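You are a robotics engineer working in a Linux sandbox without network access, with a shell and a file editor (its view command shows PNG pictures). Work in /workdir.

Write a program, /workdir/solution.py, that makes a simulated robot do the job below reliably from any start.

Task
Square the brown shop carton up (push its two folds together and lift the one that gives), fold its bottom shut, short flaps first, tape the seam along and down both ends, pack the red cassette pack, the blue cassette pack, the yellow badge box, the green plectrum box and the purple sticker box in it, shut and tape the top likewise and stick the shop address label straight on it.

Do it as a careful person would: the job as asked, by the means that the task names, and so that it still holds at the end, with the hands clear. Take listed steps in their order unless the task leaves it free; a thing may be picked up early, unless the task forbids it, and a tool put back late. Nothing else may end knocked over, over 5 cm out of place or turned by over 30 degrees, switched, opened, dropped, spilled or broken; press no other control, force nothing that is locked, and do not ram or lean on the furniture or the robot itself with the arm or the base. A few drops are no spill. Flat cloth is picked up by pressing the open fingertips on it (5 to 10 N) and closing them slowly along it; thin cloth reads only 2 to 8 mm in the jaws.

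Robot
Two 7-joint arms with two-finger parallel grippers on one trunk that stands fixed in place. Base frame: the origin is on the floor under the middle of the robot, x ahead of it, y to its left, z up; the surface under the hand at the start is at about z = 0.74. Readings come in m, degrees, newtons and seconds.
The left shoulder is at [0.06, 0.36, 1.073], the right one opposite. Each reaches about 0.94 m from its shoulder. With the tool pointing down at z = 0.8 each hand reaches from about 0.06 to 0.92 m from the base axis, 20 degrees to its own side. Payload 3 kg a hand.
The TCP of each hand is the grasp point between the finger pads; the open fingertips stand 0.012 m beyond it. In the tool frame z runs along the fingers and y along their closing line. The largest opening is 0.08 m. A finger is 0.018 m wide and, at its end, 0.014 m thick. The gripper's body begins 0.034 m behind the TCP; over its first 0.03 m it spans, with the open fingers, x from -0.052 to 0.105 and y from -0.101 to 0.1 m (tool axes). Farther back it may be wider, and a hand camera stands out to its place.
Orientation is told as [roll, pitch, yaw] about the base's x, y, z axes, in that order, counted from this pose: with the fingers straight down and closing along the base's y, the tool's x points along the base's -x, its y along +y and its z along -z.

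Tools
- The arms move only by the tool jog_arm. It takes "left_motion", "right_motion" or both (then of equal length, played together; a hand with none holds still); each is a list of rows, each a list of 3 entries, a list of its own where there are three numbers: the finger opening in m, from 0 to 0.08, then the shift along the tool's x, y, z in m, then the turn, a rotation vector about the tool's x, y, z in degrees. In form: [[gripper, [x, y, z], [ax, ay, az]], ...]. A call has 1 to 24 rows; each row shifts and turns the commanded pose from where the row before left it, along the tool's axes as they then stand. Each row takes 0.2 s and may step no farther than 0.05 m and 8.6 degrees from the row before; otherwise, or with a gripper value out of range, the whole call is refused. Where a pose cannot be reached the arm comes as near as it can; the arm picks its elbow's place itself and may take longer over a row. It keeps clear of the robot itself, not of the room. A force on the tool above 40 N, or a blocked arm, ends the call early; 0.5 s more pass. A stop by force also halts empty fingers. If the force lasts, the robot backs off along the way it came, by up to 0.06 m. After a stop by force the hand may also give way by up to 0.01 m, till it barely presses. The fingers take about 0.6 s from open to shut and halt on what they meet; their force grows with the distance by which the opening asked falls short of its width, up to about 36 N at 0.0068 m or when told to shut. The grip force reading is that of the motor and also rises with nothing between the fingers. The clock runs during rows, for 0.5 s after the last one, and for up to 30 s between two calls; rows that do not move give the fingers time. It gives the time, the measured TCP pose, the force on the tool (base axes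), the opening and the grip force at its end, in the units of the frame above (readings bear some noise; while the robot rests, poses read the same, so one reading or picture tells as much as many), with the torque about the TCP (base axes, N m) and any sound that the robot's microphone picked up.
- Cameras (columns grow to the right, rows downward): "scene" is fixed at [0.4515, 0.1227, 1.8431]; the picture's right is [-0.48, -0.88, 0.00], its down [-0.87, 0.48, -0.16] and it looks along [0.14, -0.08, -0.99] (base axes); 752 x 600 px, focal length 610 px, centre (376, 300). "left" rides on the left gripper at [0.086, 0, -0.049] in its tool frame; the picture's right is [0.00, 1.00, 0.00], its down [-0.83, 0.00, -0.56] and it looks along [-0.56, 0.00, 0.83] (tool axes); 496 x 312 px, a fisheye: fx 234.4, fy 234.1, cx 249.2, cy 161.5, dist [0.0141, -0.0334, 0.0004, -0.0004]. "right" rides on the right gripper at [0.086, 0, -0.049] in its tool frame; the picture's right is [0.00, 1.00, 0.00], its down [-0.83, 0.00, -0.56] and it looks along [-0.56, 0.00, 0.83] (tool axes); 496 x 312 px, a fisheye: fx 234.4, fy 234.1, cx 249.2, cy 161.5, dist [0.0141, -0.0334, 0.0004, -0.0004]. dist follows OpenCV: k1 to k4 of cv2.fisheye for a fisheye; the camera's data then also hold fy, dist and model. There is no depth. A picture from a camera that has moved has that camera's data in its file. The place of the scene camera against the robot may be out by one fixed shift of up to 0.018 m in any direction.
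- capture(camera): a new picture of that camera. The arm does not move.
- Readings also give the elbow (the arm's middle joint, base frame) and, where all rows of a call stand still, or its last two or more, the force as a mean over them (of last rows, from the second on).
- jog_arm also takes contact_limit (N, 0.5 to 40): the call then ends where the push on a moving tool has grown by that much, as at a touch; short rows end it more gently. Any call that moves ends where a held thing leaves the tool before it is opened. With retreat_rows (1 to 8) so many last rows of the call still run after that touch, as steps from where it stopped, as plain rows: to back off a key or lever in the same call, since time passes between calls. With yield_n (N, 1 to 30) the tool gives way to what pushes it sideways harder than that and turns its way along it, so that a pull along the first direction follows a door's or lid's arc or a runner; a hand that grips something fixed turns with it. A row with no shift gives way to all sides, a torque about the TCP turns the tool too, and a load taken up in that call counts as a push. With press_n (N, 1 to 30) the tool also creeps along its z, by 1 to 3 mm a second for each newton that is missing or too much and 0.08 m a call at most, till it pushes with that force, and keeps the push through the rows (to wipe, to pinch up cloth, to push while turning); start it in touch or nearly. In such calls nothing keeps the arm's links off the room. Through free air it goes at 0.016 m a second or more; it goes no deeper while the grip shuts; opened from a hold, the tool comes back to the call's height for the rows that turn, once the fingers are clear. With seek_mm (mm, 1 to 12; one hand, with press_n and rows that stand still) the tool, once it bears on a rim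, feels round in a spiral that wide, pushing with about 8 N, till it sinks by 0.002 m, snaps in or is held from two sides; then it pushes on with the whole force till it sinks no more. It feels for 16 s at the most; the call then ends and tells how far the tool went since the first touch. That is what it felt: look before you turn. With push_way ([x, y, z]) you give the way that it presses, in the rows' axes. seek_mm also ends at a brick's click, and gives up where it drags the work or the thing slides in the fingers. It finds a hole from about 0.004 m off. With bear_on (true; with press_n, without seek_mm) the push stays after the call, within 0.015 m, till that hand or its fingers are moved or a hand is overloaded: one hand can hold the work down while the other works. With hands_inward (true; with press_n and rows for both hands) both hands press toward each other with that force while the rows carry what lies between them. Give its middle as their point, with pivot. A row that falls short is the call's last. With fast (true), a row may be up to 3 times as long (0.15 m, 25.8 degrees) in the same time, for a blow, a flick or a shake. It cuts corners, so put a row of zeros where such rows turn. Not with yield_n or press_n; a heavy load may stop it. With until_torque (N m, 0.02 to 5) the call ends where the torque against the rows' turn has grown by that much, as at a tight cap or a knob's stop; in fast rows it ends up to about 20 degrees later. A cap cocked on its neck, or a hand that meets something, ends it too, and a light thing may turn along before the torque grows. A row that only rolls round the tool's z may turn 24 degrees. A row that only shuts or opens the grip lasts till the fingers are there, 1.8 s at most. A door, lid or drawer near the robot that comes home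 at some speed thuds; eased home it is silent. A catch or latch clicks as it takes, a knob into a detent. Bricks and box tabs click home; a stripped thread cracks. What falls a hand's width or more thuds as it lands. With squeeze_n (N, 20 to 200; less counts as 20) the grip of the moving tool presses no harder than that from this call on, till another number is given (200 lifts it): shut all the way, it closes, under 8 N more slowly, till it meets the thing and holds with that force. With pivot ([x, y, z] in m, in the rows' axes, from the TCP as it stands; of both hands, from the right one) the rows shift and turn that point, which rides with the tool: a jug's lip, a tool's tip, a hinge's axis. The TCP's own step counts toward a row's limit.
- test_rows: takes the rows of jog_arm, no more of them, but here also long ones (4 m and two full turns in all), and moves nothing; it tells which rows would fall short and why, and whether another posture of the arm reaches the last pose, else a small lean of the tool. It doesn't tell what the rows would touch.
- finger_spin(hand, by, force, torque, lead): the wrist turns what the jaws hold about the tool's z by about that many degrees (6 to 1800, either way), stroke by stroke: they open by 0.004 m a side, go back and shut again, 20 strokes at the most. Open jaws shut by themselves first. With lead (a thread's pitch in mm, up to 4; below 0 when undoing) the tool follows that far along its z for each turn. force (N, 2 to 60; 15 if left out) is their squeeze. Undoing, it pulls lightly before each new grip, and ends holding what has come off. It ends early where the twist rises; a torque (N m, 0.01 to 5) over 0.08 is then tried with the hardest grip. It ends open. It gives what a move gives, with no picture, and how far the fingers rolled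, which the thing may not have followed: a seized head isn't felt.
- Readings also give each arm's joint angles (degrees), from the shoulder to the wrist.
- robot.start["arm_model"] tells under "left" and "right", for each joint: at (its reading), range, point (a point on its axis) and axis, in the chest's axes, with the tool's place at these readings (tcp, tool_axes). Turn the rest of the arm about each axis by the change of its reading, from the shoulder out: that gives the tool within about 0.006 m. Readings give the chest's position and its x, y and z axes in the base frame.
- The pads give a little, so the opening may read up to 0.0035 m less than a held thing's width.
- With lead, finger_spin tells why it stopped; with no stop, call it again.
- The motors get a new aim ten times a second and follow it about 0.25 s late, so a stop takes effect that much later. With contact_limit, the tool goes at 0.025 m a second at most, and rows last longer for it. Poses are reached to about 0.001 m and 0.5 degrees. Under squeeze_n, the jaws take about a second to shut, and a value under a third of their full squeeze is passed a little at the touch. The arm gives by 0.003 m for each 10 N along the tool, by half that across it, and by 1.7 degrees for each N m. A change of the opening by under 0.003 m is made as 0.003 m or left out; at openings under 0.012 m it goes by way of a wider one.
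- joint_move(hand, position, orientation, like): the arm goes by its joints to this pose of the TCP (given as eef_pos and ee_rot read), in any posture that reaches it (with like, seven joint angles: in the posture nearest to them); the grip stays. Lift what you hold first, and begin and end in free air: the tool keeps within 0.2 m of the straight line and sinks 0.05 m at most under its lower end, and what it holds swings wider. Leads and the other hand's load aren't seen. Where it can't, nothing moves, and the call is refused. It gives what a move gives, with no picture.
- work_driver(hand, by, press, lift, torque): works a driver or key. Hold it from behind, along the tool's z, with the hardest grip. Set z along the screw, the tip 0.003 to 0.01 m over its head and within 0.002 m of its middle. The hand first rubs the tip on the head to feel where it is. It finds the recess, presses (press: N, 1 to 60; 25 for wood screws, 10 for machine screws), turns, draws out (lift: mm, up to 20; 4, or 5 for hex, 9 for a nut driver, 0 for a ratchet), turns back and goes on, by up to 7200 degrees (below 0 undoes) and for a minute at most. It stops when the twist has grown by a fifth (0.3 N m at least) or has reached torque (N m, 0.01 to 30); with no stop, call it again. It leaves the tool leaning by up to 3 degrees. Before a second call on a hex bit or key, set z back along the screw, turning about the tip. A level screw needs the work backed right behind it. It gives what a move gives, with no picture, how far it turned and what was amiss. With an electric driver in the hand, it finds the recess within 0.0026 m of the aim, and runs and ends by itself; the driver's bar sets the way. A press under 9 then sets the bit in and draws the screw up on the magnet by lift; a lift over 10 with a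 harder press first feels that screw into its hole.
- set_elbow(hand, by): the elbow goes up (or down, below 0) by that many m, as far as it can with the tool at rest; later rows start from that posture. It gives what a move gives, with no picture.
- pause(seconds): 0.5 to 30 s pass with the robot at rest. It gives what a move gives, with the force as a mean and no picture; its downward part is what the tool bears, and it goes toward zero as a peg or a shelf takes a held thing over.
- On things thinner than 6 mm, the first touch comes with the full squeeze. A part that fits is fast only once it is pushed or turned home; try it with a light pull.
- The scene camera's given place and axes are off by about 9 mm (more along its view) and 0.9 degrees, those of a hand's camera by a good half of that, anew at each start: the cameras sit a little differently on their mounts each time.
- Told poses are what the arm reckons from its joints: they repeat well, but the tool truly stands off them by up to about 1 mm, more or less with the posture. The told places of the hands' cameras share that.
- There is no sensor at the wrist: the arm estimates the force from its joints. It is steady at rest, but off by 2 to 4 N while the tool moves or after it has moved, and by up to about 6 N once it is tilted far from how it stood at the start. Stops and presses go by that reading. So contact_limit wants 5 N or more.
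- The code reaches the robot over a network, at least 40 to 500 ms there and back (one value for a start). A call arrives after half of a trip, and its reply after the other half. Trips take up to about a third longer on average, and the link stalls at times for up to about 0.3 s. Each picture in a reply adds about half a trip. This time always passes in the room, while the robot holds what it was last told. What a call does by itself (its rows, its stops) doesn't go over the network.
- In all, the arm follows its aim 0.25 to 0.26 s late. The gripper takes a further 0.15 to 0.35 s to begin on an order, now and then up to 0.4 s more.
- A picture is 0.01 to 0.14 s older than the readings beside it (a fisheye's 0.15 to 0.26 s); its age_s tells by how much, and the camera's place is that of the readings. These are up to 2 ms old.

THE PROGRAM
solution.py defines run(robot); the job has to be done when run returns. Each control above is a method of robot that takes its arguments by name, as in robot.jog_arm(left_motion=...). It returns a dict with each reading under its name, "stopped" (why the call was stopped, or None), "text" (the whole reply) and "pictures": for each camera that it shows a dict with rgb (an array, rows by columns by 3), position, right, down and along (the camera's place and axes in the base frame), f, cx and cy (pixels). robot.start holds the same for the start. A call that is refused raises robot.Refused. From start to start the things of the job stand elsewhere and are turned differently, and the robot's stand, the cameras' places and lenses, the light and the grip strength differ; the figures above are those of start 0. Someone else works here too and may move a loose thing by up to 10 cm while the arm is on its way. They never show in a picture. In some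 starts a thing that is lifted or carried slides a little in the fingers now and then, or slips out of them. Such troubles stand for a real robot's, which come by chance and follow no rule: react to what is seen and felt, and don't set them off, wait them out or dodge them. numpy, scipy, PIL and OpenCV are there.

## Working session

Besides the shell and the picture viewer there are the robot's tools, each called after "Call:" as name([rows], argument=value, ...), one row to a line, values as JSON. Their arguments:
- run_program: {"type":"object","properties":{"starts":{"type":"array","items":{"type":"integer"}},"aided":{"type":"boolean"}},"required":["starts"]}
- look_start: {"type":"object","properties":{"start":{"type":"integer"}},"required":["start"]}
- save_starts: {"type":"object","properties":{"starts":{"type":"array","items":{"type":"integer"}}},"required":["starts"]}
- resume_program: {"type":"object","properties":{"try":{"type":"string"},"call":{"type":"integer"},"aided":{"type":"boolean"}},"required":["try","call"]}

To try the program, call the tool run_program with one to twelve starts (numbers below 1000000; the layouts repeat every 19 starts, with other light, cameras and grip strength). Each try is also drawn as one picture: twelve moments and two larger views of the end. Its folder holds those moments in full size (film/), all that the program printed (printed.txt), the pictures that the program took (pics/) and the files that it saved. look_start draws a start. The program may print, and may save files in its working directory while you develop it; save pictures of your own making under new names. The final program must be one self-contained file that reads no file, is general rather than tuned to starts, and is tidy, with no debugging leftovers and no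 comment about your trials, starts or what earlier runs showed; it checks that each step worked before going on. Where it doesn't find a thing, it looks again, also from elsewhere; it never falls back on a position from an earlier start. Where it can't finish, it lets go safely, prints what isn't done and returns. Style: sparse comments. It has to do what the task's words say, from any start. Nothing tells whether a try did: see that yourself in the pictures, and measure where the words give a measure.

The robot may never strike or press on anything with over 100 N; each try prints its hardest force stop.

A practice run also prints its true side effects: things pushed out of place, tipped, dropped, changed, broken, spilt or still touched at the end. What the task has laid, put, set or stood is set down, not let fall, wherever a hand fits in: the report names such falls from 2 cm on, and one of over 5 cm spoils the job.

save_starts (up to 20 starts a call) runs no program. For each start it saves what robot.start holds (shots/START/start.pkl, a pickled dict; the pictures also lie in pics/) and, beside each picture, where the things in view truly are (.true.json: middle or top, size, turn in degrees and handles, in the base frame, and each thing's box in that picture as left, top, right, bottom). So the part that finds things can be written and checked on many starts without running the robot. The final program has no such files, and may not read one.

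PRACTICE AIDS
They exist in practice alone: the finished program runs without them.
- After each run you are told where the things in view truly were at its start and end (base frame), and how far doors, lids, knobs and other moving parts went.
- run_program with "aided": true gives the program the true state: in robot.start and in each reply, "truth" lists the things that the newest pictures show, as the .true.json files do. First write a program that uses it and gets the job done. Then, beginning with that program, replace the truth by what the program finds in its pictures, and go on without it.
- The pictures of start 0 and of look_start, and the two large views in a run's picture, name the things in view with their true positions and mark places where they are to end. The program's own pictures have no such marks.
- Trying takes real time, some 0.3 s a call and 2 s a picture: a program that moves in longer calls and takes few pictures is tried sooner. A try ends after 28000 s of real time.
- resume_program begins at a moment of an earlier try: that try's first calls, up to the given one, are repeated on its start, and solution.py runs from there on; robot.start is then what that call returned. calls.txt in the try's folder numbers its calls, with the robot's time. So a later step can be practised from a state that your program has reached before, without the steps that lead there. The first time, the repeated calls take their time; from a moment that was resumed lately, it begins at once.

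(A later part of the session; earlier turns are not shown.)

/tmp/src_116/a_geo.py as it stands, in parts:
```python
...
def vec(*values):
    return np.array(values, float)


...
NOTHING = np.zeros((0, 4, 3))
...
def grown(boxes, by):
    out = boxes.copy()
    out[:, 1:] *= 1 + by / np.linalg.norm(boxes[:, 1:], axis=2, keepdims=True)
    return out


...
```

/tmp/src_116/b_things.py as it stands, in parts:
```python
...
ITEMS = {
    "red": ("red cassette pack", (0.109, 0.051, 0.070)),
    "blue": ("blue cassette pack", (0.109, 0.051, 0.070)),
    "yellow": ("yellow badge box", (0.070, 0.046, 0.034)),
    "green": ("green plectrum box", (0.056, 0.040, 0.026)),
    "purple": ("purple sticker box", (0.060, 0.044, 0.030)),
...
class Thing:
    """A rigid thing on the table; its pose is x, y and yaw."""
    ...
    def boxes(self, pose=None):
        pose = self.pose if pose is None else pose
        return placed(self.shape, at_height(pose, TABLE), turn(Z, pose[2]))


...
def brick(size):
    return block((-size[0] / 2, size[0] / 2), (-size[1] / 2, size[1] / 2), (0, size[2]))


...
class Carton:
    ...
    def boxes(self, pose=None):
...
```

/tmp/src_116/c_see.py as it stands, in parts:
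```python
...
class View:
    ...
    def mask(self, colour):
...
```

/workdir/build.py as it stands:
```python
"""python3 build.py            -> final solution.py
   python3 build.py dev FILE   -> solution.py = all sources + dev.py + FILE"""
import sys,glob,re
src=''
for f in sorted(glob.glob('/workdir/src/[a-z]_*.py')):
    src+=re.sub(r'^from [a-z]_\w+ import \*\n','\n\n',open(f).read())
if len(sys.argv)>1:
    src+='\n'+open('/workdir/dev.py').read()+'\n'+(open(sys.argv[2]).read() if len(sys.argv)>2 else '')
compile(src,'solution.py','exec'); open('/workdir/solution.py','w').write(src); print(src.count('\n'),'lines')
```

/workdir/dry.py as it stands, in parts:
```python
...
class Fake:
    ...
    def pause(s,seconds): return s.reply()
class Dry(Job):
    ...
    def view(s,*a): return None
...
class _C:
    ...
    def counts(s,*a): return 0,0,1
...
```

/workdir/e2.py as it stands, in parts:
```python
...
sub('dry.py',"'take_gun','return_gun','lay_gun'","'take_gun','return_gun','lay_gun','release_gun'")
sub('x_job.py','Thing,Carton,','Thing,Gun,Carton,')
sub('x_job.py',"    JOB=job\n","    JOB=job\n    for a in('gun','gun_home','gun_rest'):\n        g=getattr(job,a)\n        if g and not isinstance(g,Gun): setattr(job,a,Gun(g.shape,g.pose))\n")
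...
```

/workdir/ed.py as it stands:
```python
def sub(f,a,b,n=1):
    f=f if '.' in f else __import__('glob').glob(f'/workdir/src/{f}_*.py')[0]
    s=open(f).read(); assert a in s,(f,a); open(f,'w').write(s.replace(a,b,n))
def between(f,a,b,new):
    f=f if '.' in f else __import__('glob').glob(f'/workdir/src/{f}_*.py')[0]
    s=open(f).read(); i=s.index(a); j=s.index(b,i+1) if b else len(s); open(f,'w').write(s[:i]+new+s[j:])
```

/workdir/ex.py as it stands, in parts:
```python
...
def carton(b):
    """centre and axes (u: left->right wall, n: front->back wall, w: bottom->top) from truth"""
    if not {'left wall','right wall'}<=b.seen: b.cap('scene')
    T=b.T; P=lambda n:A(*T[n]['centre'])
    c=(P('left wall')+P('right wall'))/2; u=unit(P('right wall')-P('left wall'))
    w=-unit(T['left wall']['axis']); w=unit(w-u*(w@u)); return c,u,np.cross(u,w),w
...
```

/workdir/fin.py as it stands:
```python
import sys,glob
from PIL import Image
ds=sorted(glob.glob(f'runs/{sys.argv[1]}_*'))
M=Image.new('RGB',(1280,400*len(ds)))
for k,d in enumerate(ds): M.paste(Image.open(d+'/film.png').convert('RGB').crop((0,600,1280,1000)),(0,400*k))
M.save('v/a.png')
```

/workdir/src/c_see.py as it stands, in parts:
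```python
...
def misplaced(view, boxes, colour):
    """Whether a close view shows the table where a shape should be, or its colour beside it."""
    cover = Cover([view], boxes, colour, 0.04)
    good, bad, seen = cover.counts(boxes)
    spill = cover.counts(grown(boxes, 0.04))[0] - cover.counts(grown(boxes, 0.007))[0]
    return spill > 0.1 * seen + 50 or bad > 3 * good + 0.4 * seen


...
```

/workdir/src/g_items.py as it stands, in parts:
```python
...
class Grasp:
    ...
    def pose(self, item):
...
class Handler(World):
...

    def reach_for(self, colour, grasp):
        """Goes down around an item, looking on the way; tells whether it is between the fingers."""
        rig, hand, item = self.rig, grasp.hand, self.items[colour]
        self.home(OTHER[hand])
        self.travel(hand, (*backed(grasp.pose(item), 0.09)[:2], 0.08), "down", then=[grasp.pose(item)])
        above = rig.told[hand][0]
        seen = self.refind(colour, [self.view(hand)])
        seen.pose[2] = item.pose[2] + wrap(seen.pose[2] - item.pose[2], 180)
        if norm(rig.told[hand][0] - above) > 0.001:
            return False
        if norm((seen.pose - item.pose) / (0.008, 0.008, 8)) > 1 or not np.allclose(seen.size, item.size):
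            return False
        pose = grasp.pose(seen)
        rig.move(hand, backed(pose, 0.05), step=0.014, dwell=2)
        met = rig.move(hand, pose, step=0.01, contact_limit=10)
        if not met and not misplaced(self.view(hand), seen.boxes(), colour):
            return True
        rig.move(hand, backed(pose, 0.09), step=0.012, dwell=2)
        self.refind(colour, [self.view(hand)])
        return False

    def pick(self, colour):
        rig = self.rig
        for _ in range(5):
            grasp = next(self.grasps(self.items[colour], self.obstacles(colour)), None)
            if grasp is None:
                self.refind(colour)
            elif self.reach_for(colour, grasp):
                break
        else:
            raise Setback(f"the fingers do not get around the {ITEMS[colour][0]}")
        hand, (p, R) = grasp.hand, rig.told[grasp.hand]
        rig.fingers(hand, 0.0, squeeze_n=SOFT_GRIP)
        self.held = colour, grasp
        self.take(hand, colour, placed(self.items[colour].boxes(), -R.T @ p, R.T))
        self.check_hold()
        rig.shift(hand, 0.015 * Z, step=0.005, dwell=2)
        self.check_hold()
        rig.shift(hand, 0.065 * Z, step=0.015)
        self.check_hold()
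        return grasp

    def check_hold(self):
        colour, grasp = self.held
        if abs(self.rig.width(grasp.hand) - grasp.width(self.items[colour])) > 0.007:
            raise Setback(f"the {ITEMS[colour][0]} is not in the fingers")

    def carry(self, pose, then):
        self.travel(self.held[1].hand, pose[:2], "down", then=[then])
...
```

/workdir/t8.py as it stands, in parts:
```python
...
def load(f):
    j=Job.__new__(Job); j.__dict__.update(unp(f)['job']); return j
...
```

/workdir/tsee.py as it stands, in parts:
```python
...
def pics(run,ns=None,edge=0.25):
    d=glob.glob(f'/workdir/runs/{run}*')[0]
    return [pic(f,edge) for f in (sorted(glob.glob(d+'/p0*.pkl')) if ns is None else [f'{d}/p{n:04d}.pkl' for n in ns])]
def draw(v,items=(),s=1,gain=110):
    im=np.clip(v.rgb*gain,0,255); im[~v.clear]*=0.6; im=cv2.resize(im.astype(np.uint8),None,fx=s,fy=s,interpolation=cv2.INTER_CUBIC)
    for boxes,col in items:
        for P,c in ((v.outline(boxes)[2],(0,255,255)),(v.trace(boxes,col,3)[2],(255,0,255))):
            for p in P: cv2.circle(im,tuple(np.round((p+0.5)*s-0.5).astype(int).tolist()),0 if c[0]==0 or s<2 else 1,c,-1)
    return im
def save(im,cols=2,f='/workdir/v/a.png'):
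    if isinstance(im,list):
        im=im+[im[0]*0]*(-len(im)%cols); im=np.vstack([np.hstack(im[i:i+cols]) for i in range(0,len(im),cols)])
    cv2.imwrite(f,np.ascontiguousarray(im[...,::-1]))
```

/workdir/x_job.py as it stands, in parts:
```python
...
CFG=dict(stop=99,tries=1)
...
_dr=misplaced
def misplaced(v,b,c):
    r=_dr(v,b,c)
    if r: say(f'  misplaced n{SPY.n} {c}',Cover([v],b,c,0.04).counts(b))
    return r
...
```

```bash
cd /workdir; echo 47; sed -n '/^\[12\]/,$p' runs/120_start47/log.txt | cut -c1-210 | head -70; echo 49; grep -E '^\[|!!|STOP|heard' runs/120_start49/log.txt | cut -c1-200 | head -30; sed -n '/^\[8\]/,$p' runs/120_start49/log.txt | cut -c1-230
```

```text
47
[12] pack the purple sticker box n468 t875 cpu22
  refind['purple'] n474 purple:-0,2,-0 [ 0.769 -0.084  0.818]
  pick['purple'] n480 right 90 0 0 0.29 w0.0588
   STOP 483 stopped in row 5 (right hand): the force on the tool changed by as much as was asked; the commanded pose now lies on the
  refind['purple'] n487 purple:1,2,-0 [ 0.791 -0.15  -0.071]
  refind['purple'] n490 purple:-1,1,-0 [ 0.789 -0.151 -0.349]
  pick['purple'] n496 right 180 0 0 0.29 w0.0432
   STOP 498 stopped (right hand): the held thing left the tool; the commanded pose is now the measured one
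   .498 gap311 y0.49 R 661 -152 944 F-1,-0,-2 q12,22,7,108,-1,48,-46 
  !! n498 Setback('stopped (right hand): the held thing left the tool; the commanded pose is now the measured one') <lambda>:2734>g:2849>pack:2136>_carry2:2857>carry:1535>travel:1084>travel:1025>swing:1039
  !! recover n501 Setback('the purple sticker box is not in the fingers') recover:2745>drop_task:1620>set_down:1571>_carry2:2857>carry:1536>check_hold:1532
  !! n501 Setback('still holding') 
  refind['purple'] n519 purple:2,4,-0 [ 0.671 -0.136 63.702]
  find_fallen['purple', 'right'] n519 ('purple', 'right') ['purple']
  fit n527 m0.95 r0 0.486 -0.058 -87.8 w88 90 90 90 90 -65 -66 -58 -57 | err -0,-2,0,0.1 88 b 90 90 90? 90? t -66 -67 -58 -59
  refind['purple'] n532 purple:-2,2,-2 [ 0.667 -0.138 62.183]
  pick['purple'] n538 right 270 0 -20 0.29 w0.0590
  refind['purple'] n546 purple:1,-2,1 [ 0.791 -0.175  2.057]
  refind['purple'] n550 purple:2,-1,-0 [ 0.792 -0.174  0.911]
  pick['purple'] n556 right 180 0 0 0.29 w0.0432
  fit n563 m0.96 r0 0.485 -0.058 -87.6 w88 90 90 90 90 -64 -65 -58 -50 | err -0,-1,0,-0.1 88 b 90? 90? 90 90? t -66 -67 -58 -46
  count_in['purple', 'right'] n570 ('purple', 'right') []
  pack['purple'] n570 
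[13] fold its top shut n571 t1046 cpu26
  fit n577 m0.97 r0 0.486 -0.058 -87.8 w88 90 90 90 90 -65 -66 -57 -45 | err -0,-2,0,0.1 88 b 90 90 90? 90? t -66 -67 -58 -46
  bend_flaps[True, 1, np.float64(80.41081386424179), -13, 30] n586 
  bend_flaps[False, 1, np.float64(87.9000818150551), -2, 30] n593 
  fit n600 m0.98 r0 0.483 -0.058 -89.9 w88 90 90 90 90 -19 -21 -3 -11 | err -0,-2,0,0.1 88 b 90 90 90? 90? t -18 -20 -3 -12
  fit n641 m0.98 r0 0.481 -0.058 -89.9 w88 90 90 90 90 123 112 40 40 | err -0,-1,0,0.2 88 b 90 90 90? 90? t 88 88 41 41
  fold_flaps n641 
[14] tape its top n642 t1198 cpu28
  find_gun n646 red:1,0,1
  take_gun n651 {'centre': [0.589, -0.576, 0.818], 'yaw': 3.0, 'tilt': 0}
  fit n660 m0.96 r0 0.481 -0.059 -89.9 w88 90 90 90 90 123 113 40 40 | err -1,-2,0,0.2 88 b 90? 90 90? 90? t 88 88 41 41
  pinch_seam n664 
  bear_on[5.5, 10] n669 -0.0020 F[-0.8 -1.3  6.6] ['heard: rip', 'heard: rip, rip', 'heard: rip']
  bear_on[4.5, 8.5] n681 0.0000 F[-1.4  7.8 -0.7] ['heard: rip, rip, rip', 'heard: rip, rip, rip', 'heard: rip']
  meet_left_end n681 w21.9 h41
  run_tape n687 ['heard: snap, rip', 'heard: snap']
   STOP 694 stopped (right hand): the held thing left the tool; the commanded pose is now the measured one
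   .694 gap467 y0.49 R 555 -481 899 F0,-0,-1 q-5,7,-9,142,-21,22,-62 
  !! n694 Setback('stopped (right hand): the held thing left the tool; the commanded pose is now the measured one') seal:2540>tape:2526>return_gun:2218>travel:1084>travel:1025>swing:1039
  find_gun n700 red:0,2,1
  fit n709 m0.98 r0 0.481 -0.060 -90.1 w88 90 90 90 90 90 90 91 90 | err -1,-1,0,0.1 88 b 90 90 90? 90? t 90 90 90 90
  fit n714 m0.98 r0 0.481 -0.060 -90.1 w88 90 90 90 90 90 90 90 90 | err -1,-1,0,0.1 88 b 90 90 90? 90? t 90 90 90 90
  taped n714 True
  find_gun n717 red:-0,1,0
  take_gun n722 {'centre': [0.588, -0.513, 0.819], 'yaw': 89.0, 'tilt': 0}
   STOP 726 stopped in row 5 (right hand): the force on the tool changed by as much as was asked; the commanded pose now lies on the
  lay_gun n729 {'centre': [0.59, -0.578, 0.769], 'yaw': 2.0, 'tilt': 0}
[15] stick the label on n730 t1368 cpu31
  plan_label n730 0.2 left -1 [ 79.  44. -35. 125.  53. -23.  92.]
  fit n747 m0.98 r0 0.477 -0.263 -92.4 w88 90 90 90 90 90 90 92 91 | err -0,-1,0,0.3 88 b 90 90? 90? 90? t 90 90 90 90
  plan_label n747 0.08 left 1 [  14.   26.   20.  121. -117.   34.   44.]
  fit n763 m0.98 r0 0.469 -0.350 -94.7 w88 90 90 90 90 90 90 90 89 | err -0,-1,0,0.1 88 b 90? 90 90? 90? t 90 90 90 90
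  plan_label n763 0.0 left 1 [  14.   26.   20.  121. -117.   34.   44.]
  find_label n772 shop:2,-1,-0
  take_label n778 {'centre': [0.659, 0.032, 0.962], 'yaw': -91.0, 'tilt': 49, 'foot_top_z': [0.921, 1.003]}
  fit n785 m0.97 r0 0.468 -0.348 -94.5 w88 90 90 90 90 90 90 90 89 | err 2,-0,0,-0.1? 88? b 90? 90 90? 90? t 90 90 90 90
  lay_label n803 {'centre': [0.509, -0.354, 0.84], 'yaw': 176.0, 'tilt': 0, 'foot_top_z': [0.84, 0.84]}
  fit n812 m0.96 r0 0.470 -0.346 -94.0 w88 90 90 90 90 90 90 90 89 | err -0,-1,0,0.1 88 b 90 90? 90? 90? t 90 90 90 90
  check_label n812 {'centre': [0.509, -0.354, 0.84], 'yaw': 176.0, 'tilt': 0, 'foot_top_z': [0.84, 0.84]}
[16] clear the hands n813 t1552 cpu46
end n818 t1562
49
[0] find the things n0 t0 cpu0
[1] make room for the carton n10 t13 cpu5
   STOP 59 stopped in row 5 (left hand): the force on the tool changed by as much as was asked; the commanded pose now lies on the 
[2] square the carton up n86 t131 cpu8
[3] turn it bottom up n137 t231 cpu9
[4] fold its bottom shut n160 t272 cpu10
   STOP 186 stopped in row 2 (right hand): the held thing left the tool; the commanded pose is now the measured one
[5] tape its bottom n218 t380 cpu12
  bear_on[5.5, 10] n242 0.0000 F[-0.1 -0.4  5.8] ['heard: rip', 'heard: rip, rip', 'heard: rip']
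  bear_on[4.5, 8.5] n253 0.0000 F[0.2 6.8 0.4] ['heard: rip, rip, rip', 'heard: rip, rip, rip', 'heard: rip']
  run_tape n261 ['heard: snap']
[6] turn it upright n284 t517 cpu14
[7] spread its top flaps n317 t577 cpu16
[8] pack the red cassette pack n342 t635 cpu17
  !! n358 Setback('test drop') <lambda>:2734>g:2849>pack:2136>_carry2:2861
  !! n437 Setback('the fingers do not get around the red cassette pack') <lambda>:2734>g:2849>pack:2127>g:2849>pick:1517
  !! n491 Setback('the fingers do not get around the red cassette pack') <lambda>:2734>g:2849>pack:2127>g:2849>pick:1517
  !! n545 Setback('the fingers do not get around the red cassette pack') <lambda>:2734>g:2849>pack:2127>g:2849>pick:1517
[8] pack the red cassette pack n342 t635 cpu17
  refind['red'] n347 red:2,0,-0 [ 0.59   0.31  -0.143]
  pick['red'] n353 left 180 0 0 0.29 w0.0510
  !! n358 Setback('test drop') <lambda>:2734>g:2849>pack:2136>_carry2:2861
  find_fallen['red', 'left'] n362 ('red', 'left') ['red', 'blue', 'yellow', 'green', 'purple']
  fit n370 m0.97 r0 0.526 -0.058 -87.0 w88 90 90 90 90 -64 -65 -58 -54 | err -1,-0,0,0.3 88 b 90 90 90? 90? t -66 -66 -58 -58
  refind['red'] n376 red:-1,-1,2 [ 0.526 -0.092 20.438]
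  refind['red'] n378 red:-1,1,-2 [ 0.526 -0.09  15.75 ]
  pick['red'] n384 right 180 9 9 0.29 w0.0544
  refind['red'] n395 red:0,-2,-2 [ 0.512 -0.592 87.316]
  refind['red'] n400 red:1,-1,1 [ 0.513 -0.591 89.649]
  misplaced n403 red [33696.   540. 34308.]
  refind['red'] n405 red:1,-1,0 [ 0.513 -0.591 89.272]
  refind['red'] n408 red:1,-1,0 [ 0.513 -0.591 89.494]
  misplaced n411 red [33588.   396. 34128.]
  refind['red'] n413 red:1,-1,0 [ 0.513 -0.591 89.216]
  refind['red'] n416 red:1,-1,1 [ 0.513 -0.591 89.537]
  misplaced n419 red [33372.   576. 34020.]
  refind['red'] n421 red:1,-1,0 [ 0.513 -0.591 89.46 ]
  refind['red'] n424 red:2,-1,1 [ 0.514 -0.591 89.536]
  misplaced n427 red [32940.   576. 33804.]
  refind['red'] n429 red:2,-1,0 [ 0.514 -0.591 89.227]
  refind['red'] n432 red:2,-1,0 [ 0.514 -0.591 89.111]
  misplaced n435 red [33480.   540. 34200.]
  refind['red'] n437 red:1,-1,0 [ 0.513 -0.591 89.334]
  !! n437 Setback('the fingers do not get around the red cassette pack') <lambda>:2734>g:2849>pack:2127>g:2849>pick:1517
  fit n447 m0.98 r0 0.526 -0.057 -86.9 w88 90 90 90 90 -64 -64 -58 -54 | err -1,-0,0,0.3 88 b 90 90 90? 90? t -66 -66 -58 -58
  refind['red'] n454 red:1,-1,0 [ 0.513 -0.591 89.408]
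  misplaced n457 red [33300.   540. 34056.]
  refind['red'] n459 red:1,-1,0 [ 0.513 -0.591 89.458]
  refind['red'] n462 red:1,-1,0 [ 0.513 -0.591 89.333]
  misplaced n465 red [33480.   576. 34164.]
  refind['red'] n467 red:1,-1,0 [ 0.513 -0.591 89.273]
  refind['red'] n470 red:1,-0,-0 [ 0.513 -0.59  88.917]
  misplaced n473 red [33372.   540. 34128.]
  refind['red'] n475 red:1,-1,0 [ 0.513 -0.591 89.438]
  refind['red'] n478 red:1,-2,1 [ 0.513 -0.592 89.503]
  misplaced n481 red [33696.   612. 34344.]
  refind['red'] n483 red:1,-1,0 [ 0.513 -0.591 89.228]
  refind['red'] n486 red:1,-1,1 [ 0.513 -0.591 89.596]
  misplaced n489 red [33984.   648. 34704.]
  refind['red'] n491 red:1,-0,-0 [ 0.513 -0.59  88.891]
  !! n491 Setback('the fingers do not get around the red cassette pack') <lambda>:2734>g:2849>pack:2127>g:2849>pick:1517
  fit n501 m0.98 r0 0.526 -0.057 -87.0 w88 90 90 90 90 -64 -65 -58 -54 | err -1,-0,0,0.4 88 b 90 90 90? 90? t -66 -66 -58 -58
  refind['red'] n508 red:1,-1,1 [ 0.513 -0.591 89.622]
  misplaced n511 red [33588.   504. 34200.]
  refind['red'] n513 red:1,-1,0 [ 0.513 -0.591 89.441]
  refind['red'] n516 red:1,-1,0 [ 0.513 -0.591 89.259]
  misplaced n519 red [33300.   576. 34164.]
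  refind['red'] n521 red:1,-1,-0 [ 0.513 -0.591 88.87 ]
  refind['red'] n524 red:2,-1,0 [ 0.514 -0.591 89.381]
  misplaced n527 red [33408.   432. 34056.]
  refind['red'] n529 red:1,-1,0 [ 0.513 -0.591 89.439]
  refind['red'] n532 red:1,-1,1 [ 0.513 -0.591 89.535]
  misplaced n535 red [33768.   540. 34452.]
  refind['red'] n537 red:1,-1,0 [ 0.513 -0.591 89.402]
  refind['red'] n540 red:2,-0,-0 [ 0.514 -0.59  88.876]
  misplaced n543 red [33588.   540. 34416.]
  refind['red'] n545 red:1,-1,0 [ 0.513 -0.591 89.403]
  !! n545 Setback('the fingers do not get around the red cassette pack') <lambda>:2734>g:2849>pack:2127>g:2849>pick:1517
```

```bash
cd /workdir; python3 - <<'E'
from tsee import *
v=pics('120_start49',[403])[0]
it=Thing(brick(ITEMS['red'][1]),vec(.513,-.591,89.4))
im=draw(v,[(it.boxes(),'red')],2); m=cv2.resize((v.mask('red')*255).astype(np.uint8),None,fx=2,fy=2)
save([im,np.dstack([m]*3)])
E
grep -n "misplaced" src/*.py; sed -n 339,345p runs/120_start49/calls.txt | cut -c1-120
```

```text
src/c_see.py:286:def misplaced(view, boxes, colour):
src/g_items.py:103:        if not met and not misplaced(self.view(hand), seen.boxes(), colour):
339 633.0 s pause
340 633.1 s capture
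341 633.2 s capture
342 634.9 s pause
343 637.0 s joint_move
344 638.9 s joint_move
345 640.9 s joint_move
```

View /workdir/v/a.png

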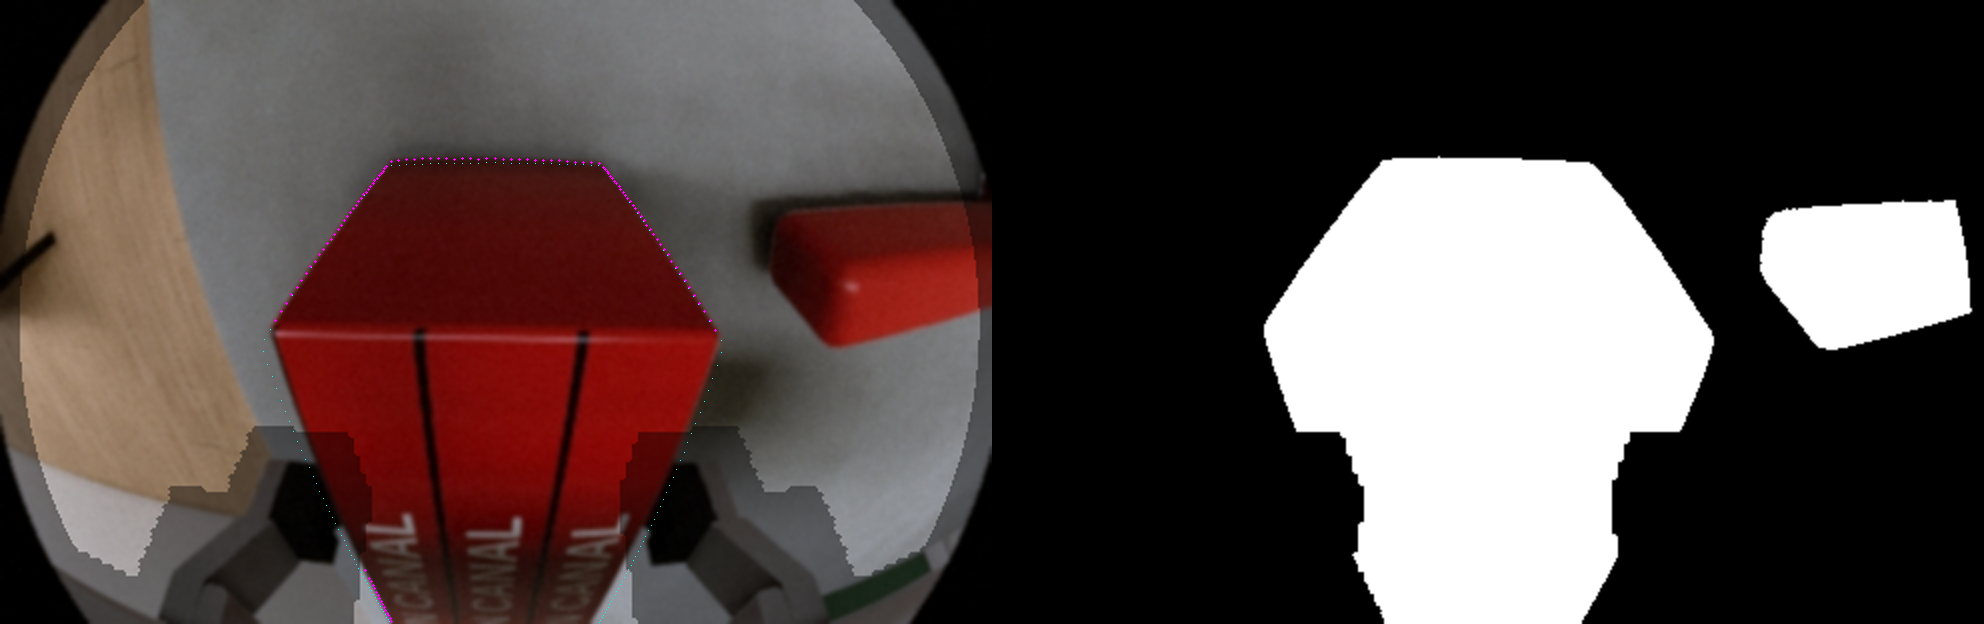

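```bash
cd /workdir; python3 - <<'E'
from ed import *
sub('c','''def misplaced(view, boxes, colour):
    """Whether a close view shows the table where a shape should be, or its colour beside it."""
''','''def misplaced(view, boxes, colour, alike):
    """Whether a close view shows the table where a shape should be, or its colour beside it and off `alike`."""
''')
sub('c','''    spill = cover.counts(grown(boxes, 0.04))[0] - cover.counts(grown(boxes, 0.007))[0]
    return spill > 0.1''','''    wide, close = (cover.counts(np.concatenate([grown(boxes, by), alike]))[0] for by in (0.04, 0.007))
    return wide - close > 0.1''')
sub('g','''not misplaced(self.view(hand), seen.boxes(), colour):''','''not (wary and misplaced(self.view(hand), seen.boxes(), colour, grown(self.gun.body, 0.01))):''')
sub('g','''    def reach_for(self, colour, grasp):''','''    def reach_for(self, colour, grasp, wary):''')
sub('g','''        for _ in range(5):
            grasp = next(''','''        for wary in (True, True, True, False, False):
            grasp = next(''')
sub('g','''self.reach_for(colour, grasp):''','''self.reach_for(colour, grasp, wary):''')
sub('g','''        colour, grasp = self.held
        try:
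            self.check_hold()
''','''        colour, grasp = self.held
        self.rig.pause(1)
        try:
            self.check_hold()
''')
sub('x_job.py','''def misplaced(v,b,c):
    r=_dr(v,b,c)''','''def misplaced(v,b,c,a):
    r=_dr(v,b,c,a)''')
E
python3 - <<'E'
import sys; sys.path.insert(0,'/workdir')
from t8 import *
j=load('/workdir/runs/120_start49/s8.pkl'); v=pics('120_start49',[403])[0]; it=Thing(brick(ITEMS['red'][1]),vec(.513,-.591,89.4))
print(misplaced(v,it.boxes(),'red',NOTHING),misplaced(v,it.boxes(),'red',grown(j.gun.body,.01)), j.place, j.carton.pose[:3])
E
grep -n "self.gun = \|self.gun=" src/*.py
cat > cfg.py <<'E'
CFG.update(stop=12,tries=4,mode=True,drop=dict(blue=(0,0,.115,0),yellow=(0,0,.115,0)),tows=dict(green=[(.07,'u',1),(.05,'v',-1)]))
E
python3 build.py dev x_job.py
```

```text
True False [  0.53  -0.06 -90.  ] [  0.527  -0.058 -87.147]
src/e_world.py:18:        self.carton = self.gun = self.label = self.carried = None
src/e_world.py:175:        self.gun = self.find_gun(views) or self.search(self.find_gun, HANDS[::-1])
src/j_gun.py:45:            self.gun = seen
src/j_gun.py:81:        rig, self.gun = self.rig, self.gun_rest
src/j_gun.py:102:            self.gun = self.search(self.find_any_gun, HANDS[::-1])
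src/j_gun.py:119:            self.gun = self.search(self.find_any_gun, HANDS[::-1])
src/j_gun.py:143:        self.gun = next(filter(None, map(self.find_any_gun, (views, views[:1], views[1:]))), self.gun)
2936 lines
```

Call:
resume_program(try="120_start49", call=342, aided=true)

```text
start 49: the program ran to its end; ended at 1036 s after 231 calls; force stops 0; side effects: none; picture: runs/121_start49/film.png
truly, at the start (base frame, m): brown shop carton middle [0.612, -0.144, 0.742], turned -109.0 degrees; red cassette pack middle [0.506, 0.281, 0.775], turned -19.0 degrees; brown shop carton inside top [0.572, -0.131, 0.823], turned -109.0 degrees; blue cassette pack middle [0.507, 0.161, 0.775], turned -96.0 degrees; yellow badge box middle [0.623, 0.077, 0.757], turned 86.0 degrees; green plectrum box middle [0.818, 0.186, 0.753], turned -168.0 degrees; purple sticker box middle [0.795, -0.343, 0.755], turned 75.0 degrees; shop address label middle [0.846, 0.026, 0.815], turned -61.0 degrees; brown shop carton back bottom flap middle [0.476, -0.267, 0.751], turned to 0.0 degrees (shut 90.0, open 0.0); brown shop carton right bottom flap middle [0.47, -0.296, 0.745], turned to -0.0 degrees (shut 90.0, open 0.0); brown shop carton back wall middle [0.56, -0.295, 0.751], turned to 178.0 degrees (shut 90.0, open 0.0); brown shop carton right wall middle [0.55, -0.324, 0.745], turned to 2.0 degrees (shut 90.0, open 0.0); brown shop carton front bottom flap middle [0.528, -0.115, 0.742], turned to 0.0 degrees (shut 90.0, open 0.0); brown shop carton back top flap middle [0.644, -0.324, 0.751], turned to 0.0 degrees (shut 90.0, open 0.0); brown shop carton left bottom flap middle [0.541, -0.088, 0.748], turned to 0.0 degrees (shut 90.0, open 0.0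); brown shop carton right top flap middle [0.631, -0.352, 0.745], turned to -0.0 degrees (shut 90.0, open 0.0)
truly, at the end (base frame, m): brown shop carton middle [0.611, -0.063, 0.79], turned -91.0 degrees; red cassette pack middle [0.525, -0.145, 0.782], turned -4.0 degrees; brown shop carton inside top [0.529, -0.062, 0.748], turned -91.0 degrees; blue cassette pack middle [0.53, 0.019, 0.782], turned -178.0 degrees; yellow badge box middle [0.565, -0.068, 0.76], turned 0.0 degrees; green plectrum box middle [0.564, -0.066, 0.79], turned 180.0 degrees; purple sticker box middle [0.489, -0.067, 0.759], turned 0.0 degrees; shop address label middle [0.846, 0.026, 0.815], turned -61.0 degrees; brown shop carton back top flap middle [0.413, -0.068, 0.86], turned to -57.7 degrees (shut 90.0, open 0.0); brown shop carton front top flap middle [0.645, -0.064, 0.86], turned to -57.4 degrees (shut 90.0, open 0.0); brown shop carton right top flap middle [0.529, -0.215, 0.851], turned to -65.7 degrees (shut 90.0, open 0.0); brown shop carton left top flap middle [0.529, 0.083, 0.851], turned to -65.4 degrees (shut 90.0, open 0.0); brown shop carton back wall middle [0.447, -0.068, 0.79], turned to 92.4 degrees (shut 90.0, open 0.0); brown shop carton right wall middle [0.528, -0.178, 0.79], turned to 87.6 degrees (shut 90.0, open 0.0); brown shop carton left wall middle [0.53, 0.046, 0.79], turned to 87.6 degrees (shut 90.0, open 0.0); brown shop carton back bottom flap middle [0.488, -0.068, 0.742], turned to 89.9 degrees (shut 90.0, open 0.0)
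truly, parts that move: brown shop carton back bottom flap turns from 90 (shut) to 0 (open) degrees: 0 at the start, -1.1 to 90.3 on the way, 89.9 at the end; brown shop carton right bottom flap turns from 90 (shut) to 0 (open) degrees: -0 at the start, -0 to 92.4 on the way, 89.7 at the end; brown shop carton back wall turns from 90 (shut) to 0 (open) degrees: 178 at the start, 45 to 178 on the way, 92.4 at the end; brown shop carton right wall turns from 90 (shut) to 0 (open) degrees: 2 at the start, 2 to 135 on the way, 87.6 at the end; brown shop carton front bottom flap turns from 90 (shut) to 0 (open) degrees: 0 at the start, -1.2 to 90.3 on the way, 89.9 at the end; brown shop carton back top flap turns from 90 (shut) to 0 (open) degrees: 0 at the start, -111.4 to 0.9 on the way, -57.7 at the end; brown shop carton left bottom flap turns from 90 (shut) to 0 (open) degrees: 0 at the start, 0 to 91.2 on the way, 89.7 at the end; brown shop carton right top flap turns from 90 (shut) to 0 (open) degrees: -0 at the start, -125.4 to -0 on the way, -65.7 at the end
```

```bash
cd /workdir; cut -c1-190 runs/121_start49/log.txt | head -70; echo "CFG.update(stop=99,tries=3)" > cfg.py; python3 build.py; python3 -m pyflakes solution.py 2>/dev/null | head; cp solution.py /tmp/solution_122.py; rm -rf /tmp/src_122; cp -r src /tmp/src_122
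```

```text
[8] pack the red cassette pack n342 t635 cpu1
  refind['red'] n347 red:3,0,-0 [ 0.591  0.31  -0.037]
  pick['red'] n353 left 180 0 0 0.29 w0.0510
  fit n357 m1.00 r0 0.530 -0.056 -87.0 w88 90 90 90 90 -63 -62 -58 -55 | err 1,-3,0,0.0 88 b 90? 90 90? 90? t -66 -66 -59 -58
  count_in['red', 'left'] n364 ('red', 'left') ['blue', 'yellow', 'green', 'purple']
  pack['red'] n364 
[9] pack the blue cassette pack n365 t674 cpu1
  refind['blue'] n368 blue:-2,4,-1 [ 0.709  0.191 89.229]
  pick['blue'] n374 left 180 0 0 0.29 w0.0512
  !! n379 Setback('test drop') <lambda>:2735>g:2850>pack:2137>_carry2:2862
  count_in['blue', 'left'] n390 ('blue', 'left') ['yellow', 'green', 'purple']
  find_fallen['blue', 'left'] n390 ('blue', 'left') ['yellow', 'green', 'purple']
  fit n399 m0.94 r0 0.528 -0.060 -87.6 w88 90 90 90 90 -64 -64 -57 -55 | err -1,0,0,0.2 88 b 90 90 90? 90? t -66 -66 -58 -58
  pack['blue'] n399 
[10] pack the yellow badge box n400 t740 cpu3
  refind['yellow'] n405 yellow:1,-0,-0 [ 0.789  0.31  -0.145]
  pick['yellow'] n411 left 180 0 0 0.29 w0.0450
  !! n416 Setback('test drop') <lambda>:2735>g:2850>pack:2137>_carry2:2862
  count_in['yellow', 'left'] n423 ('yellow', 'left') ['green', 'purple']
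  find_fallen['yellow', 'left'] n423 ('yellow', 'left') ['green', 'purple']
  fit n431 m0.97 r0 0.528 -0.060 -87.6 w88 90 90 90 90 -64 -64 -57 -55 | err -1,-0,0,0.2 88 b 90 90 90? 90? t -65 -66 -58 -57
  pack['yellow'] n431 
[11] pack the green plectrum box n432 t794 cpu4
  fit n455 m0.94 r0 0.536 -0.133 -90.1 w88 90 90 90 90 -64 -65 -57 -55 | err -2,-0,0,0.4 88 b 90 90 90? 90? t -65 -66 -58 -57
  tow[0.07] n455 (0.07, array([ 0.042, -0.999,  0.   ])) ['green', 'purple']
  fit n470 m0.97 r0 0.486 -0.134 -90.7 w88 90 90 90 90 -64 -64 -56 -55 | err -1,0,0,0.5 88 b 90 90 90? 90? t -65 -66 -58 -57
  tow[0.05] n470 (0.05, array([-1.   ,  0.002, -0.   ])) ['green', 'purple']
  fit n487 m0.96 r0 0.482 -0.063 -93.7 w87 90 90 90 90 -64 -65 -57 -55 | err -1,0,0,0.6 88 b 90 90 90? 90? t -65 -66 -58 -57
  tow[np.float64(0.07411841384471443)] n487 (np.float64(0.07411841384471443), array([ 0.013,  1.   , -0.   ])) ['green', 'purple']
  fit n506 m0.96 r0 0.529 -0.066 -90.7 w88 90 90 90 90 -64 -64 -57 -55 | err -0,-0,0,0.2 88 b 90 90 90? 90? t -65 -66 -58 -57
  tow[np.float64(0.04821094294180607)] n506 (np.float64(0.04821094294180607), array([ 1.   , -0.013,  0.   ])) ['green', 'purple']
  refind['green'] n511 green:-0,-2,0 [ 0.818  0.184 12.423]
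  pick['green'] n517 left 90 0 0 0.29 w0.0548
  refind['green'] n524 green:-1,-2,-0 [ 0.789  0.19  -0.103]
  refind['green'] n527 green:3,0,-1 [ 0.793  0.192 -0.844]
  pick['green'] n533 left 180 0 0 0.29 w0.0390
  fit n536 m0.98 r0 0.531 -0.065 -90.6 w88 90 90 90 90 -61 -62 -56 -57 | err 1,-2,0,0.1 88 b 90? 90? 90? 90 t -65 -66 -58 -57
  count_in['green', 'left'] n543 ('green', 'left') ['purple']
  pack['green'] n543 
[12] pack the purple sticker box n544 t987 cpu7
  refind['purple'] n550 purple:1,3,-0 [ 0.796 -0.34  74.544]
  pick['purple'] n556 right 0 0 0 0.29 w0.0430
  fit n566 m0.95 r0 0.528 -0.065 -90.5 w88 90 90 90 90 -63 -63 -56 -58 | err 1,1,0,-0.1 88 b 90? 90? 90 90? t -65 -66 -58 -57
  count_in['purple', 'right'] n573 ('purple', 'right') []
  pack['purple'] n573 
end n573 t1036
2778 lines
```

Call:
run_program(starts=[50,52,54,56])

```text
start 50: the program ran to its end; ended at 1542 s after 775 calls; force stops 0; side effects: none; picture: runs/122_start50/film.png
truly, at the start (base frame, m): brown shop carton middle [0.467, -0.097, 0.742], turned -110.0 degrees; red cassette pack middle [0.435, 0.169, 0.775], turned 85.0 degrees; brown shop carton inside top [0.427, -0.083, 0.823], turned -110.0 degrees; blue cassette pack middle [0.336, 0.189, 0.775], turned -67.0 degrees; yellow badge box middle [0.602, 0.097, 0.757], turned 176.0 degrees; green plectrum box middle [0.646, 0.294, 0.753], turned 22.0 degrees; purple sticker box middle [0.705, -0.367, 0.755], turned -138.0 degrees; shop address label middle [0.711, 0.085, 0.815], turned -91.0 degrees; label feeder middle [0.737, 0.085, 0.777], turned -91.0 degrees; brown shop carton back top flap middle [0.496, -0.278, 0.751], turned to 0.0 degrees (shut 90.0, open 0.0); brown shop carton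 front top flap middle [0.551, -0.128, 0.742], turned to 0.0 degrees (shut 90.0, open 0.0); brown shop carton left top flap middle [0.557, -0.098, 0.748], turned to 0.0 degrees (shut 90.0, open 0.0); brown shop carton right top flap middle [0.482, -0.305, 0.745], turned to -0.0 degrees (shut 90.0, open 0.0); brown shop carton back wall middle [0.412, -0.248, 0.751], turned to 178.0 degrees (shut 90.0, open 0.0); brown shop carton left wall middle [0.477, -0.069, 0.748], turned to 2.0 degrees (shut 90.0, open 0.0); carton leaflet middle [0.943, -0.154, 0.873], turned -92.0 degrees
truly, at the end (base frame, m): brown shop carton middle [0.548, -0.178, 0.79], turned -91.0 degrees; shop address label middle [0.502, -0.185, 0.84], turned 179.0 degrees; brown shop carton right top flap middle [0.464, -0.251, 0.834], turned to 89.9 degrees (shut 90.0, open 0.0); brown shop carton right wall middle [0.465, -0.292, 0.79], turned to 88.0 degrees (shut 90.0, open 0.0); brown shop carton back top flap middle [0.425, -0.182, 0.838], turned to 90.2 degrees (shut 90.0, open 0.0); red tape gun middle [0.5, -0.519, 0.769], turned 9.0 degrees; brown shop carton front top flap middle [0.507, -0.178, 0.838], turned to 90.2 degrees (shut 90.0, open 0.0); brown shop carton back wall middle [0.384, -0.182, 0.79], turned to 92.0 degrees (shut 90.0, open 0.0); brown shop carton left top flap middle [0.468, -0.109, 0.834], turned to 89.9 degrees (shut 90.0, open 0.0)
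truly, parts that move: brown shop carton back top flap turns from 90 (shut) to 0 (open) degrees: 0 at the start, -111.7 to 90.3 on the way, 90.2 at the end; brown shop carton front top flap turns from 90 (shut) to 0 (open) degrees: 0 at the start, -110.6 to 90.3 on the way, 90.2 at the end; brown shop carton left top flap turns from 90 (shut) to 0 (open) degrees: 0 at the start, -124.2 to 92.7 on the way, 89.9 at the end; brown shop carton right top flap turns from 90 (shut) to 0 (open) degrees: -0 at the start, -125.8 to 92.3 on the way, 89.9 at the end; brown shop carton back wall turns from 90 (shut) to 0 (open) degrees: 178 at the start, 45 to 178 on the way, 92 at the end; brown shop carton left wall turns from 90 (shut) to 0 (open) degrees: 2 at the start, 2 to 135 on the way, 88 at the end; brown shop carton right wall turns from 90 (shut) to 0 (open) degrees: 2 at the start, 2 to 135 on the way, 88 at the end; brown shop carton back bottom flap turns from 90 (shut) to 0 (open) degrees: 0 at the start, -1.8 to 90.3 on the way, 90 at the end
make room for the carton: stopped (left hand): the held thing left the tool; the commanded pose is now the measured one
pack the purple sticker box: the purple sticker box is not in the fingers
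pack the purple sticker box: the fingers do not get around the purple sticker box
tape its top: stopped (right hand): the held thing left the tool; the commanded pose is now the measured one
The carton is packed, taped and labelled.

start 52: the program ran to its end; ended at 1517 s after 708 calls; force stops 0; side effects: none; picture: runs/122_start52/film.png
truly, at the start (base frame, m): brown shop carton middle [0.401, 0.043, 0.742], turned -88.0 degrees; red cassette pack middle [0.519, 0.314, 0.775], turned 162.0 degrees; brown shop carton inside top [0.359, 0.041, 0.823], turned -88.0 degrees; blue cassette pack middle [0.354, 0.212, 0.775], turned 160.0 degrees; yellow badge box middle [0.711, 0.258, 0.757], turned 138.0 degrees; green plectrum box middle [0.623, 0.418, 0.753], turned -77.0 degrees; purple sticker box middle [0.693, -0.16, 0.755], turned -146.0 degrees; shop address label middle [0.675, 0.131, 0.815], turned -85.0 degrees; brown shop carton back wall middle [0.408, -0.117, 0.751], turned to 178.0 degrees (shut 90.0, open 0.0); brown shop carton back top flap middle [0.497, -0.113, 0.751], turned to 0.0 degrees (shut 90.0, open 0.0); brown shop carton left wall middle [0.4, 0.073, 0.748], turned to 2.0 degrees (shut 90.0, open 0.0); brown shop carton back bottom flap middle [0.319, -0.121, 0.751], turned to 0.0 degrees (shut 90.0, open 0.0); brown shop carton right wall middle [0.409, -0.147, 0.745], turned to 2.0 degrees (shut 90.0, open 0.0); brown shop carton front top flap middle [0.49, 0.046, 0.742], turned to 0.0 degrees (shut 90.0, open 0.0); brown shop carton left top flap middle [0.485, 0.076, 0.748], turned to 0.0 degrees (shut 90.0, open 0.0); brown shop carton front bottom flap middle [0.313, 0.039, 0.742], turned to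 0.0 degrees (shut 90.0, open 0.0)
truly, at the end (base frame, m): brown shop carton middle [0.533, -0.102, 0.79], turned -90.0 degrees; shop address label middle [0.491, -0.112, 0.84], turned 179.0 degrees; brown shop carton right top flap middle [0.45, -0.175, 0.834], turned to 89.9 degrees (shut 90.0, open 0.0); red tape gun middle [0.487, -0.315, 0.769], turned 9.0 degrees; brown shop carton right wall middle [0.451, -0.216, 0.79], turned to 88.0 degrees (shut 90.0, open 0.0); brown shop carton back top flap middle [0.41, -0.107, 0.838], turned to 90.2 degrees (shut 90.0, open 0.0); brown shop carton front top flap middle [0.493, -0.102, 0.838], turned to 90.2 degrees (shut 90.0, open 0.0)
truly, parts that move: brown shop carton back wall turns from 90 (shut) to 0 (open) degrees: 178 at the start, 45 to 178 on the way, 92 at the end; brown shop carton back top flap turns from 90 (shut) to 0 (open) degrees: 0 at the start, -111.3 to 90.3 on the way, 90.2 at the end; brown shop carton left wall turns from 90 (shut) to 0 (open) degrees: 2 at the start, 2 to 97.1 on the way, 88 at the end; brown shop carton back bottom flap turns from 90 (shut) to 0 (open) degrees: 0 at the start, -1.9 to 90.3 on the way, 90 at the end; brown shop carton right wall turns from 90 (shut) to 0 (open) degrees: 2 at the start, 2 to 135 on the way, 88 at the end; brown shop carton front top flap turns from 90 (shut) to 0 (open) degrees: 0 at the start, -111.5 to 90.3 on the way, 90.2 at the end; brown shop carton left top flap turns from 90 (shut) to 0 (open) degrees: 0 at the start, -125.2 to 92 on the way, 89.9 at the end; brown shop carton front bottom flap turns from 90 (shut) to 0 (open) degrees: 0 at the start, -2.3 to 90.3 on the way, 90 at the end
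pack the red cassette pack: stopped (left hand): the held thing left the tool; the commanded pose is now the measured one
tape its top: stopped (right hand): the held thing left the tool; the commanded pose is now the measured one
The carton is packed, taped and labelled.

start 54: the program ran to its end; ended at 1293 s after 626 calls; force stops 0; side effects: none; picture: runs/122_start54/film.png
truly, at the start (base frame, m): brown shop carton middle [0.51, -0.02, 0.742], turned -90.0 degrees; red cassette pack middle [0.442, 0.158, 0.775], turned -169.0 degrees; brown shop carton inside top [0.468, -0.02, 0.823], turned -90.0 degrees; blue cassette pack middle [0.382, 0.318, 0.775], turned 159.0 degrees; yellow badge box middle [0.625, 0.286, 0.757], turned 135.0 degrees; green plectrum box middle [0.522, 0.366, 0.753], turned 123.0 degrees; purple sticker box middle [0.714, -0.199, 0.755], turned 154.0 degrees; shop address label middle [0.705, 0.17, 0.815], turned -90.0 degrees; label feeder middle [0.731, 0.17, 0.777], turned -90.0 degrees; brown shop carton back wall middle [0.51, -0.18, 0.751], turned to 178.0 degrees (shut 90.0, open 0.0); brown shop carton back bottom flap middle [0.421, -0.18, 0.751], turned to 0.0 degrees (shut 90.0, open 0.0); brown shop carton right wall middle [0.51, -0.21, 0.745], turned to 2.0 degrees (shut 90.0, open 0.0); brown shop carton back top flap middle [0.599, -0.18, 0.751], turned to 0.0 degrees (shut 90.0, open 0.0); brown shop carton right bottom flap middle [0.425, -0.21, 0.745], turned to -0.0 degrees (shut 90.0, open 0.0); brown shop carton right top flap middle [0.595, -0.21, 0.745], turned to -0.0 degrees (shut 90.0, open 0.0); brown shop carton left wall middle [0.51, 0.01, 0.748], turned to 2.0 degrees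 (shut 90.0, open 0.0)
truly, at the end (base frame, m): brown shop carton middle [0.559, -0.126, 0.79], turned -91.0 degrees; shop address label middle [0.514, -0.131, 0.84], turned 179.0 degrees; brown shop carton right top flap middle [0.475, -0.199, 0.834], turned to 89.9 degrees (shut 90.0, open 0.0); brown shop carton right wall middle [0.475, -0.239, 0.79], turned to 88.0 degrees (shut 90.0, open 0.0); red tape gun middle [0.525, -0.456, 0.769], turned 10.0 degrees; brown shop carton back top flap middle [0.436, -0.13, 0.838], turned to 90.2 degrees (shut 90.0, open 0.0); brown shop carton front top flap middle [0.519, -0.125, 0.838], turned to 90.2 degrees (shut 90.0, open 0.0); brown shop carton back wall middle [0.396, -0.129, 0.79], turned to 92.0 degrees (shut 90.0, open 0.0)
truly, parts that move: brown shop carton back wall turns from 90 (shut) to 0 (open) degrees: 178 at the start, 45 to 178 on the way, 92 at the end; brown shop carton back bottom flap turns from 90 (shut) to 0 (open) degrees: 0 at the start, 0 to 90.3 on the way, 90 at the end; brown shop carton right wall turns from 90 (shut) to 0 (open) degrees: 2 at the start, 2 to 135 on the way, 88 at the end; brown shop carton back top flap turns from 90 (shut) to 0 (open) degrees: 0 at the start, -111.7 to 90.3 on the way, 90.2 at the end; brown shop carton right bottom flap turns from 90 (shut) to 0 (open) degrees: -0 at the start, -0 to 92.4 on the way, 89.7 at the end; brown shop carton right top flap turns from 90 (shut) to 0 (open) degrees: -0 at the start, -125.3 to 92.3 on the way, 89.9 at the end; brown shop carton left wall turns from 90 (shut) to 0 (open) degrees: 2 at the start, 2 to 135 on the way, 88 at the end; brown shop carton left bottom flap turns from 90 (shut) to 0 (open) degrees: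 0 at the start, 0 to 92.7 on the way, 89.7 at the end
make room for the carton: stopped (left hand): the held thing left the tool; the commanded pose is now the measured one
The carton is packed, taped and labelled.

start 56: the program ran to its end; ended at 1264 s after 672 calls; force stops 0; side effects: none; picture: runs/122_start56/film.png
truly, at the start (base frame, m): brown shop carton middle [0.581, -0.147, 0.742], turned -86.0 degrees; red cassette pack middle [0.589, 0.09, 0.775], turned 123.0 degrees; brown shop carton inside top [0.539, -0.15, 0.823], turned -86.0 degrees; blue cassette pack middle [0.522, 0.27, 0.775], turned -96.0 degrees; yellow badge box middle [0.814, -0.042, 0.757], turned -174.0 degrees; green plectrum box middle [0.653, 0.264, 0.753], turned -8.0 degrees; purple sticker box middle [0.799, -0.303, 0.755], turned -85.0 degrees; shop address label middle [0.724, 0.118, 0.815], turned -98.0 degrees; brown shop carton left bottom flap middle [0.494, -0.123, 0.748], turned to 0.0 degrees (shut 90.0, open 0.0); brown shop carton front bottom flap middle [0.492, -0.154, 0.742], turned to 0.0 degrees (shut 90.0, open 0.0); brown shop carton back bottom flap middle [0.504, -0.313, 0.751], turned to 0.0 degrees (shut 90.0, open 0.0); brown shop carton left wall middle [0.579, -0.117, 0.748], turned to 2.0 degrees (shut 90.0, open 0.0); brown shop carton back wall middle [0.593, -0.306, 0.751], turned to 178.0 degrees (shut 90.0, open 0.0); brown shop carton right bottom flap middle [0.51, -0.343, 0.745], turned to -0.0 degrees (shut 90.0, open 0.0); label feeder middle [0.749, 0.114, 0.777], turned -98.0 degrees; brown shop carton right wall middle [0.595, -0.337, 0.745], turned to 2.0 degrees (shut 90.0, open 0.0)
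truly, at the end (base frame, m): brown shop carton middle [0.606, -0.097, 0.79], turned -90.0 degrees; shop address label middle [0.564, -0.107, 0.84], turned 180.0 degrees; brown shop carton right top flap middle [0.523, -0.171, 0.834], turned to 89.9 degrees (shut 90.0, open 0.0); brown shop carton right wall middle [0.524, -0.212, 0.79], turned to 88.0 degrees (shut 90.0, open 0.0); brown shop carton back top flap middle [0.483, -0.103, 0.838], turned to 90.2 degrees (shut 90.0, open 0.0)
truly, parts that move: brown shop carton left bottom flap turns from 90 (shut) to 0 (open) degrees: 0 at the start, 0 to 92.5 on the way, 89.7 at the end; brown shop carton front bottom flap turns from 90 (shut) to 0 (open) degrees: 0 at the start, -0.8 to 90.3 on the way, 90 at the end; brown shop carton back bottom flap turns from 90 (shut) to 0 (open) degrees: 0 at the start, -1 to 90.3 on the way, 90 at the end; brown shop carton left wall turns from 90 (shut) to 0 (open) degrees: 2 at the start, 2 to 135 on the way, 88 at the end; brown shop carton back wall turns from 90 (shut) to 0 (open) degrees: 178 at the start, 45 to 178 on the way, 92 at the end; brown shop carton right bottom flap turns from 90 (shut) to 0 (open) degrees: -0 at the start, -0 to 90 on the way, 89.7 at the end; brown shop carton right wall turns from 90 (shut) to 0 (open) degrees: 2 at the start, 2 to 135 on the way, 88 at the end; brown shop carton back top flap turns from 90 (shut) to 0 (open) degrees: 0 at the start, -110.3 to 90.3 on the way, 90.2 at the end
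The carton is packed, taped and labelled.
```

```bash
cd /workdir; python3 fin.py 122; ls runs/122_start50 runs/122_start50/film; ls runs/122_start50/pics | wc -l
```

```text
runs/122_start50:
calls.txt
film
film.png
pics
printed.txt
solution.py

runs/122_start50/film:
00_0s.png
01_55s.png
02_101s.png
03_144s.png
04_227s.png
05_361s.png
06_565s.png
07_737s.png
08_910s.png
09_1063s.png
10_1314s.png
11_1542s.png
216
```

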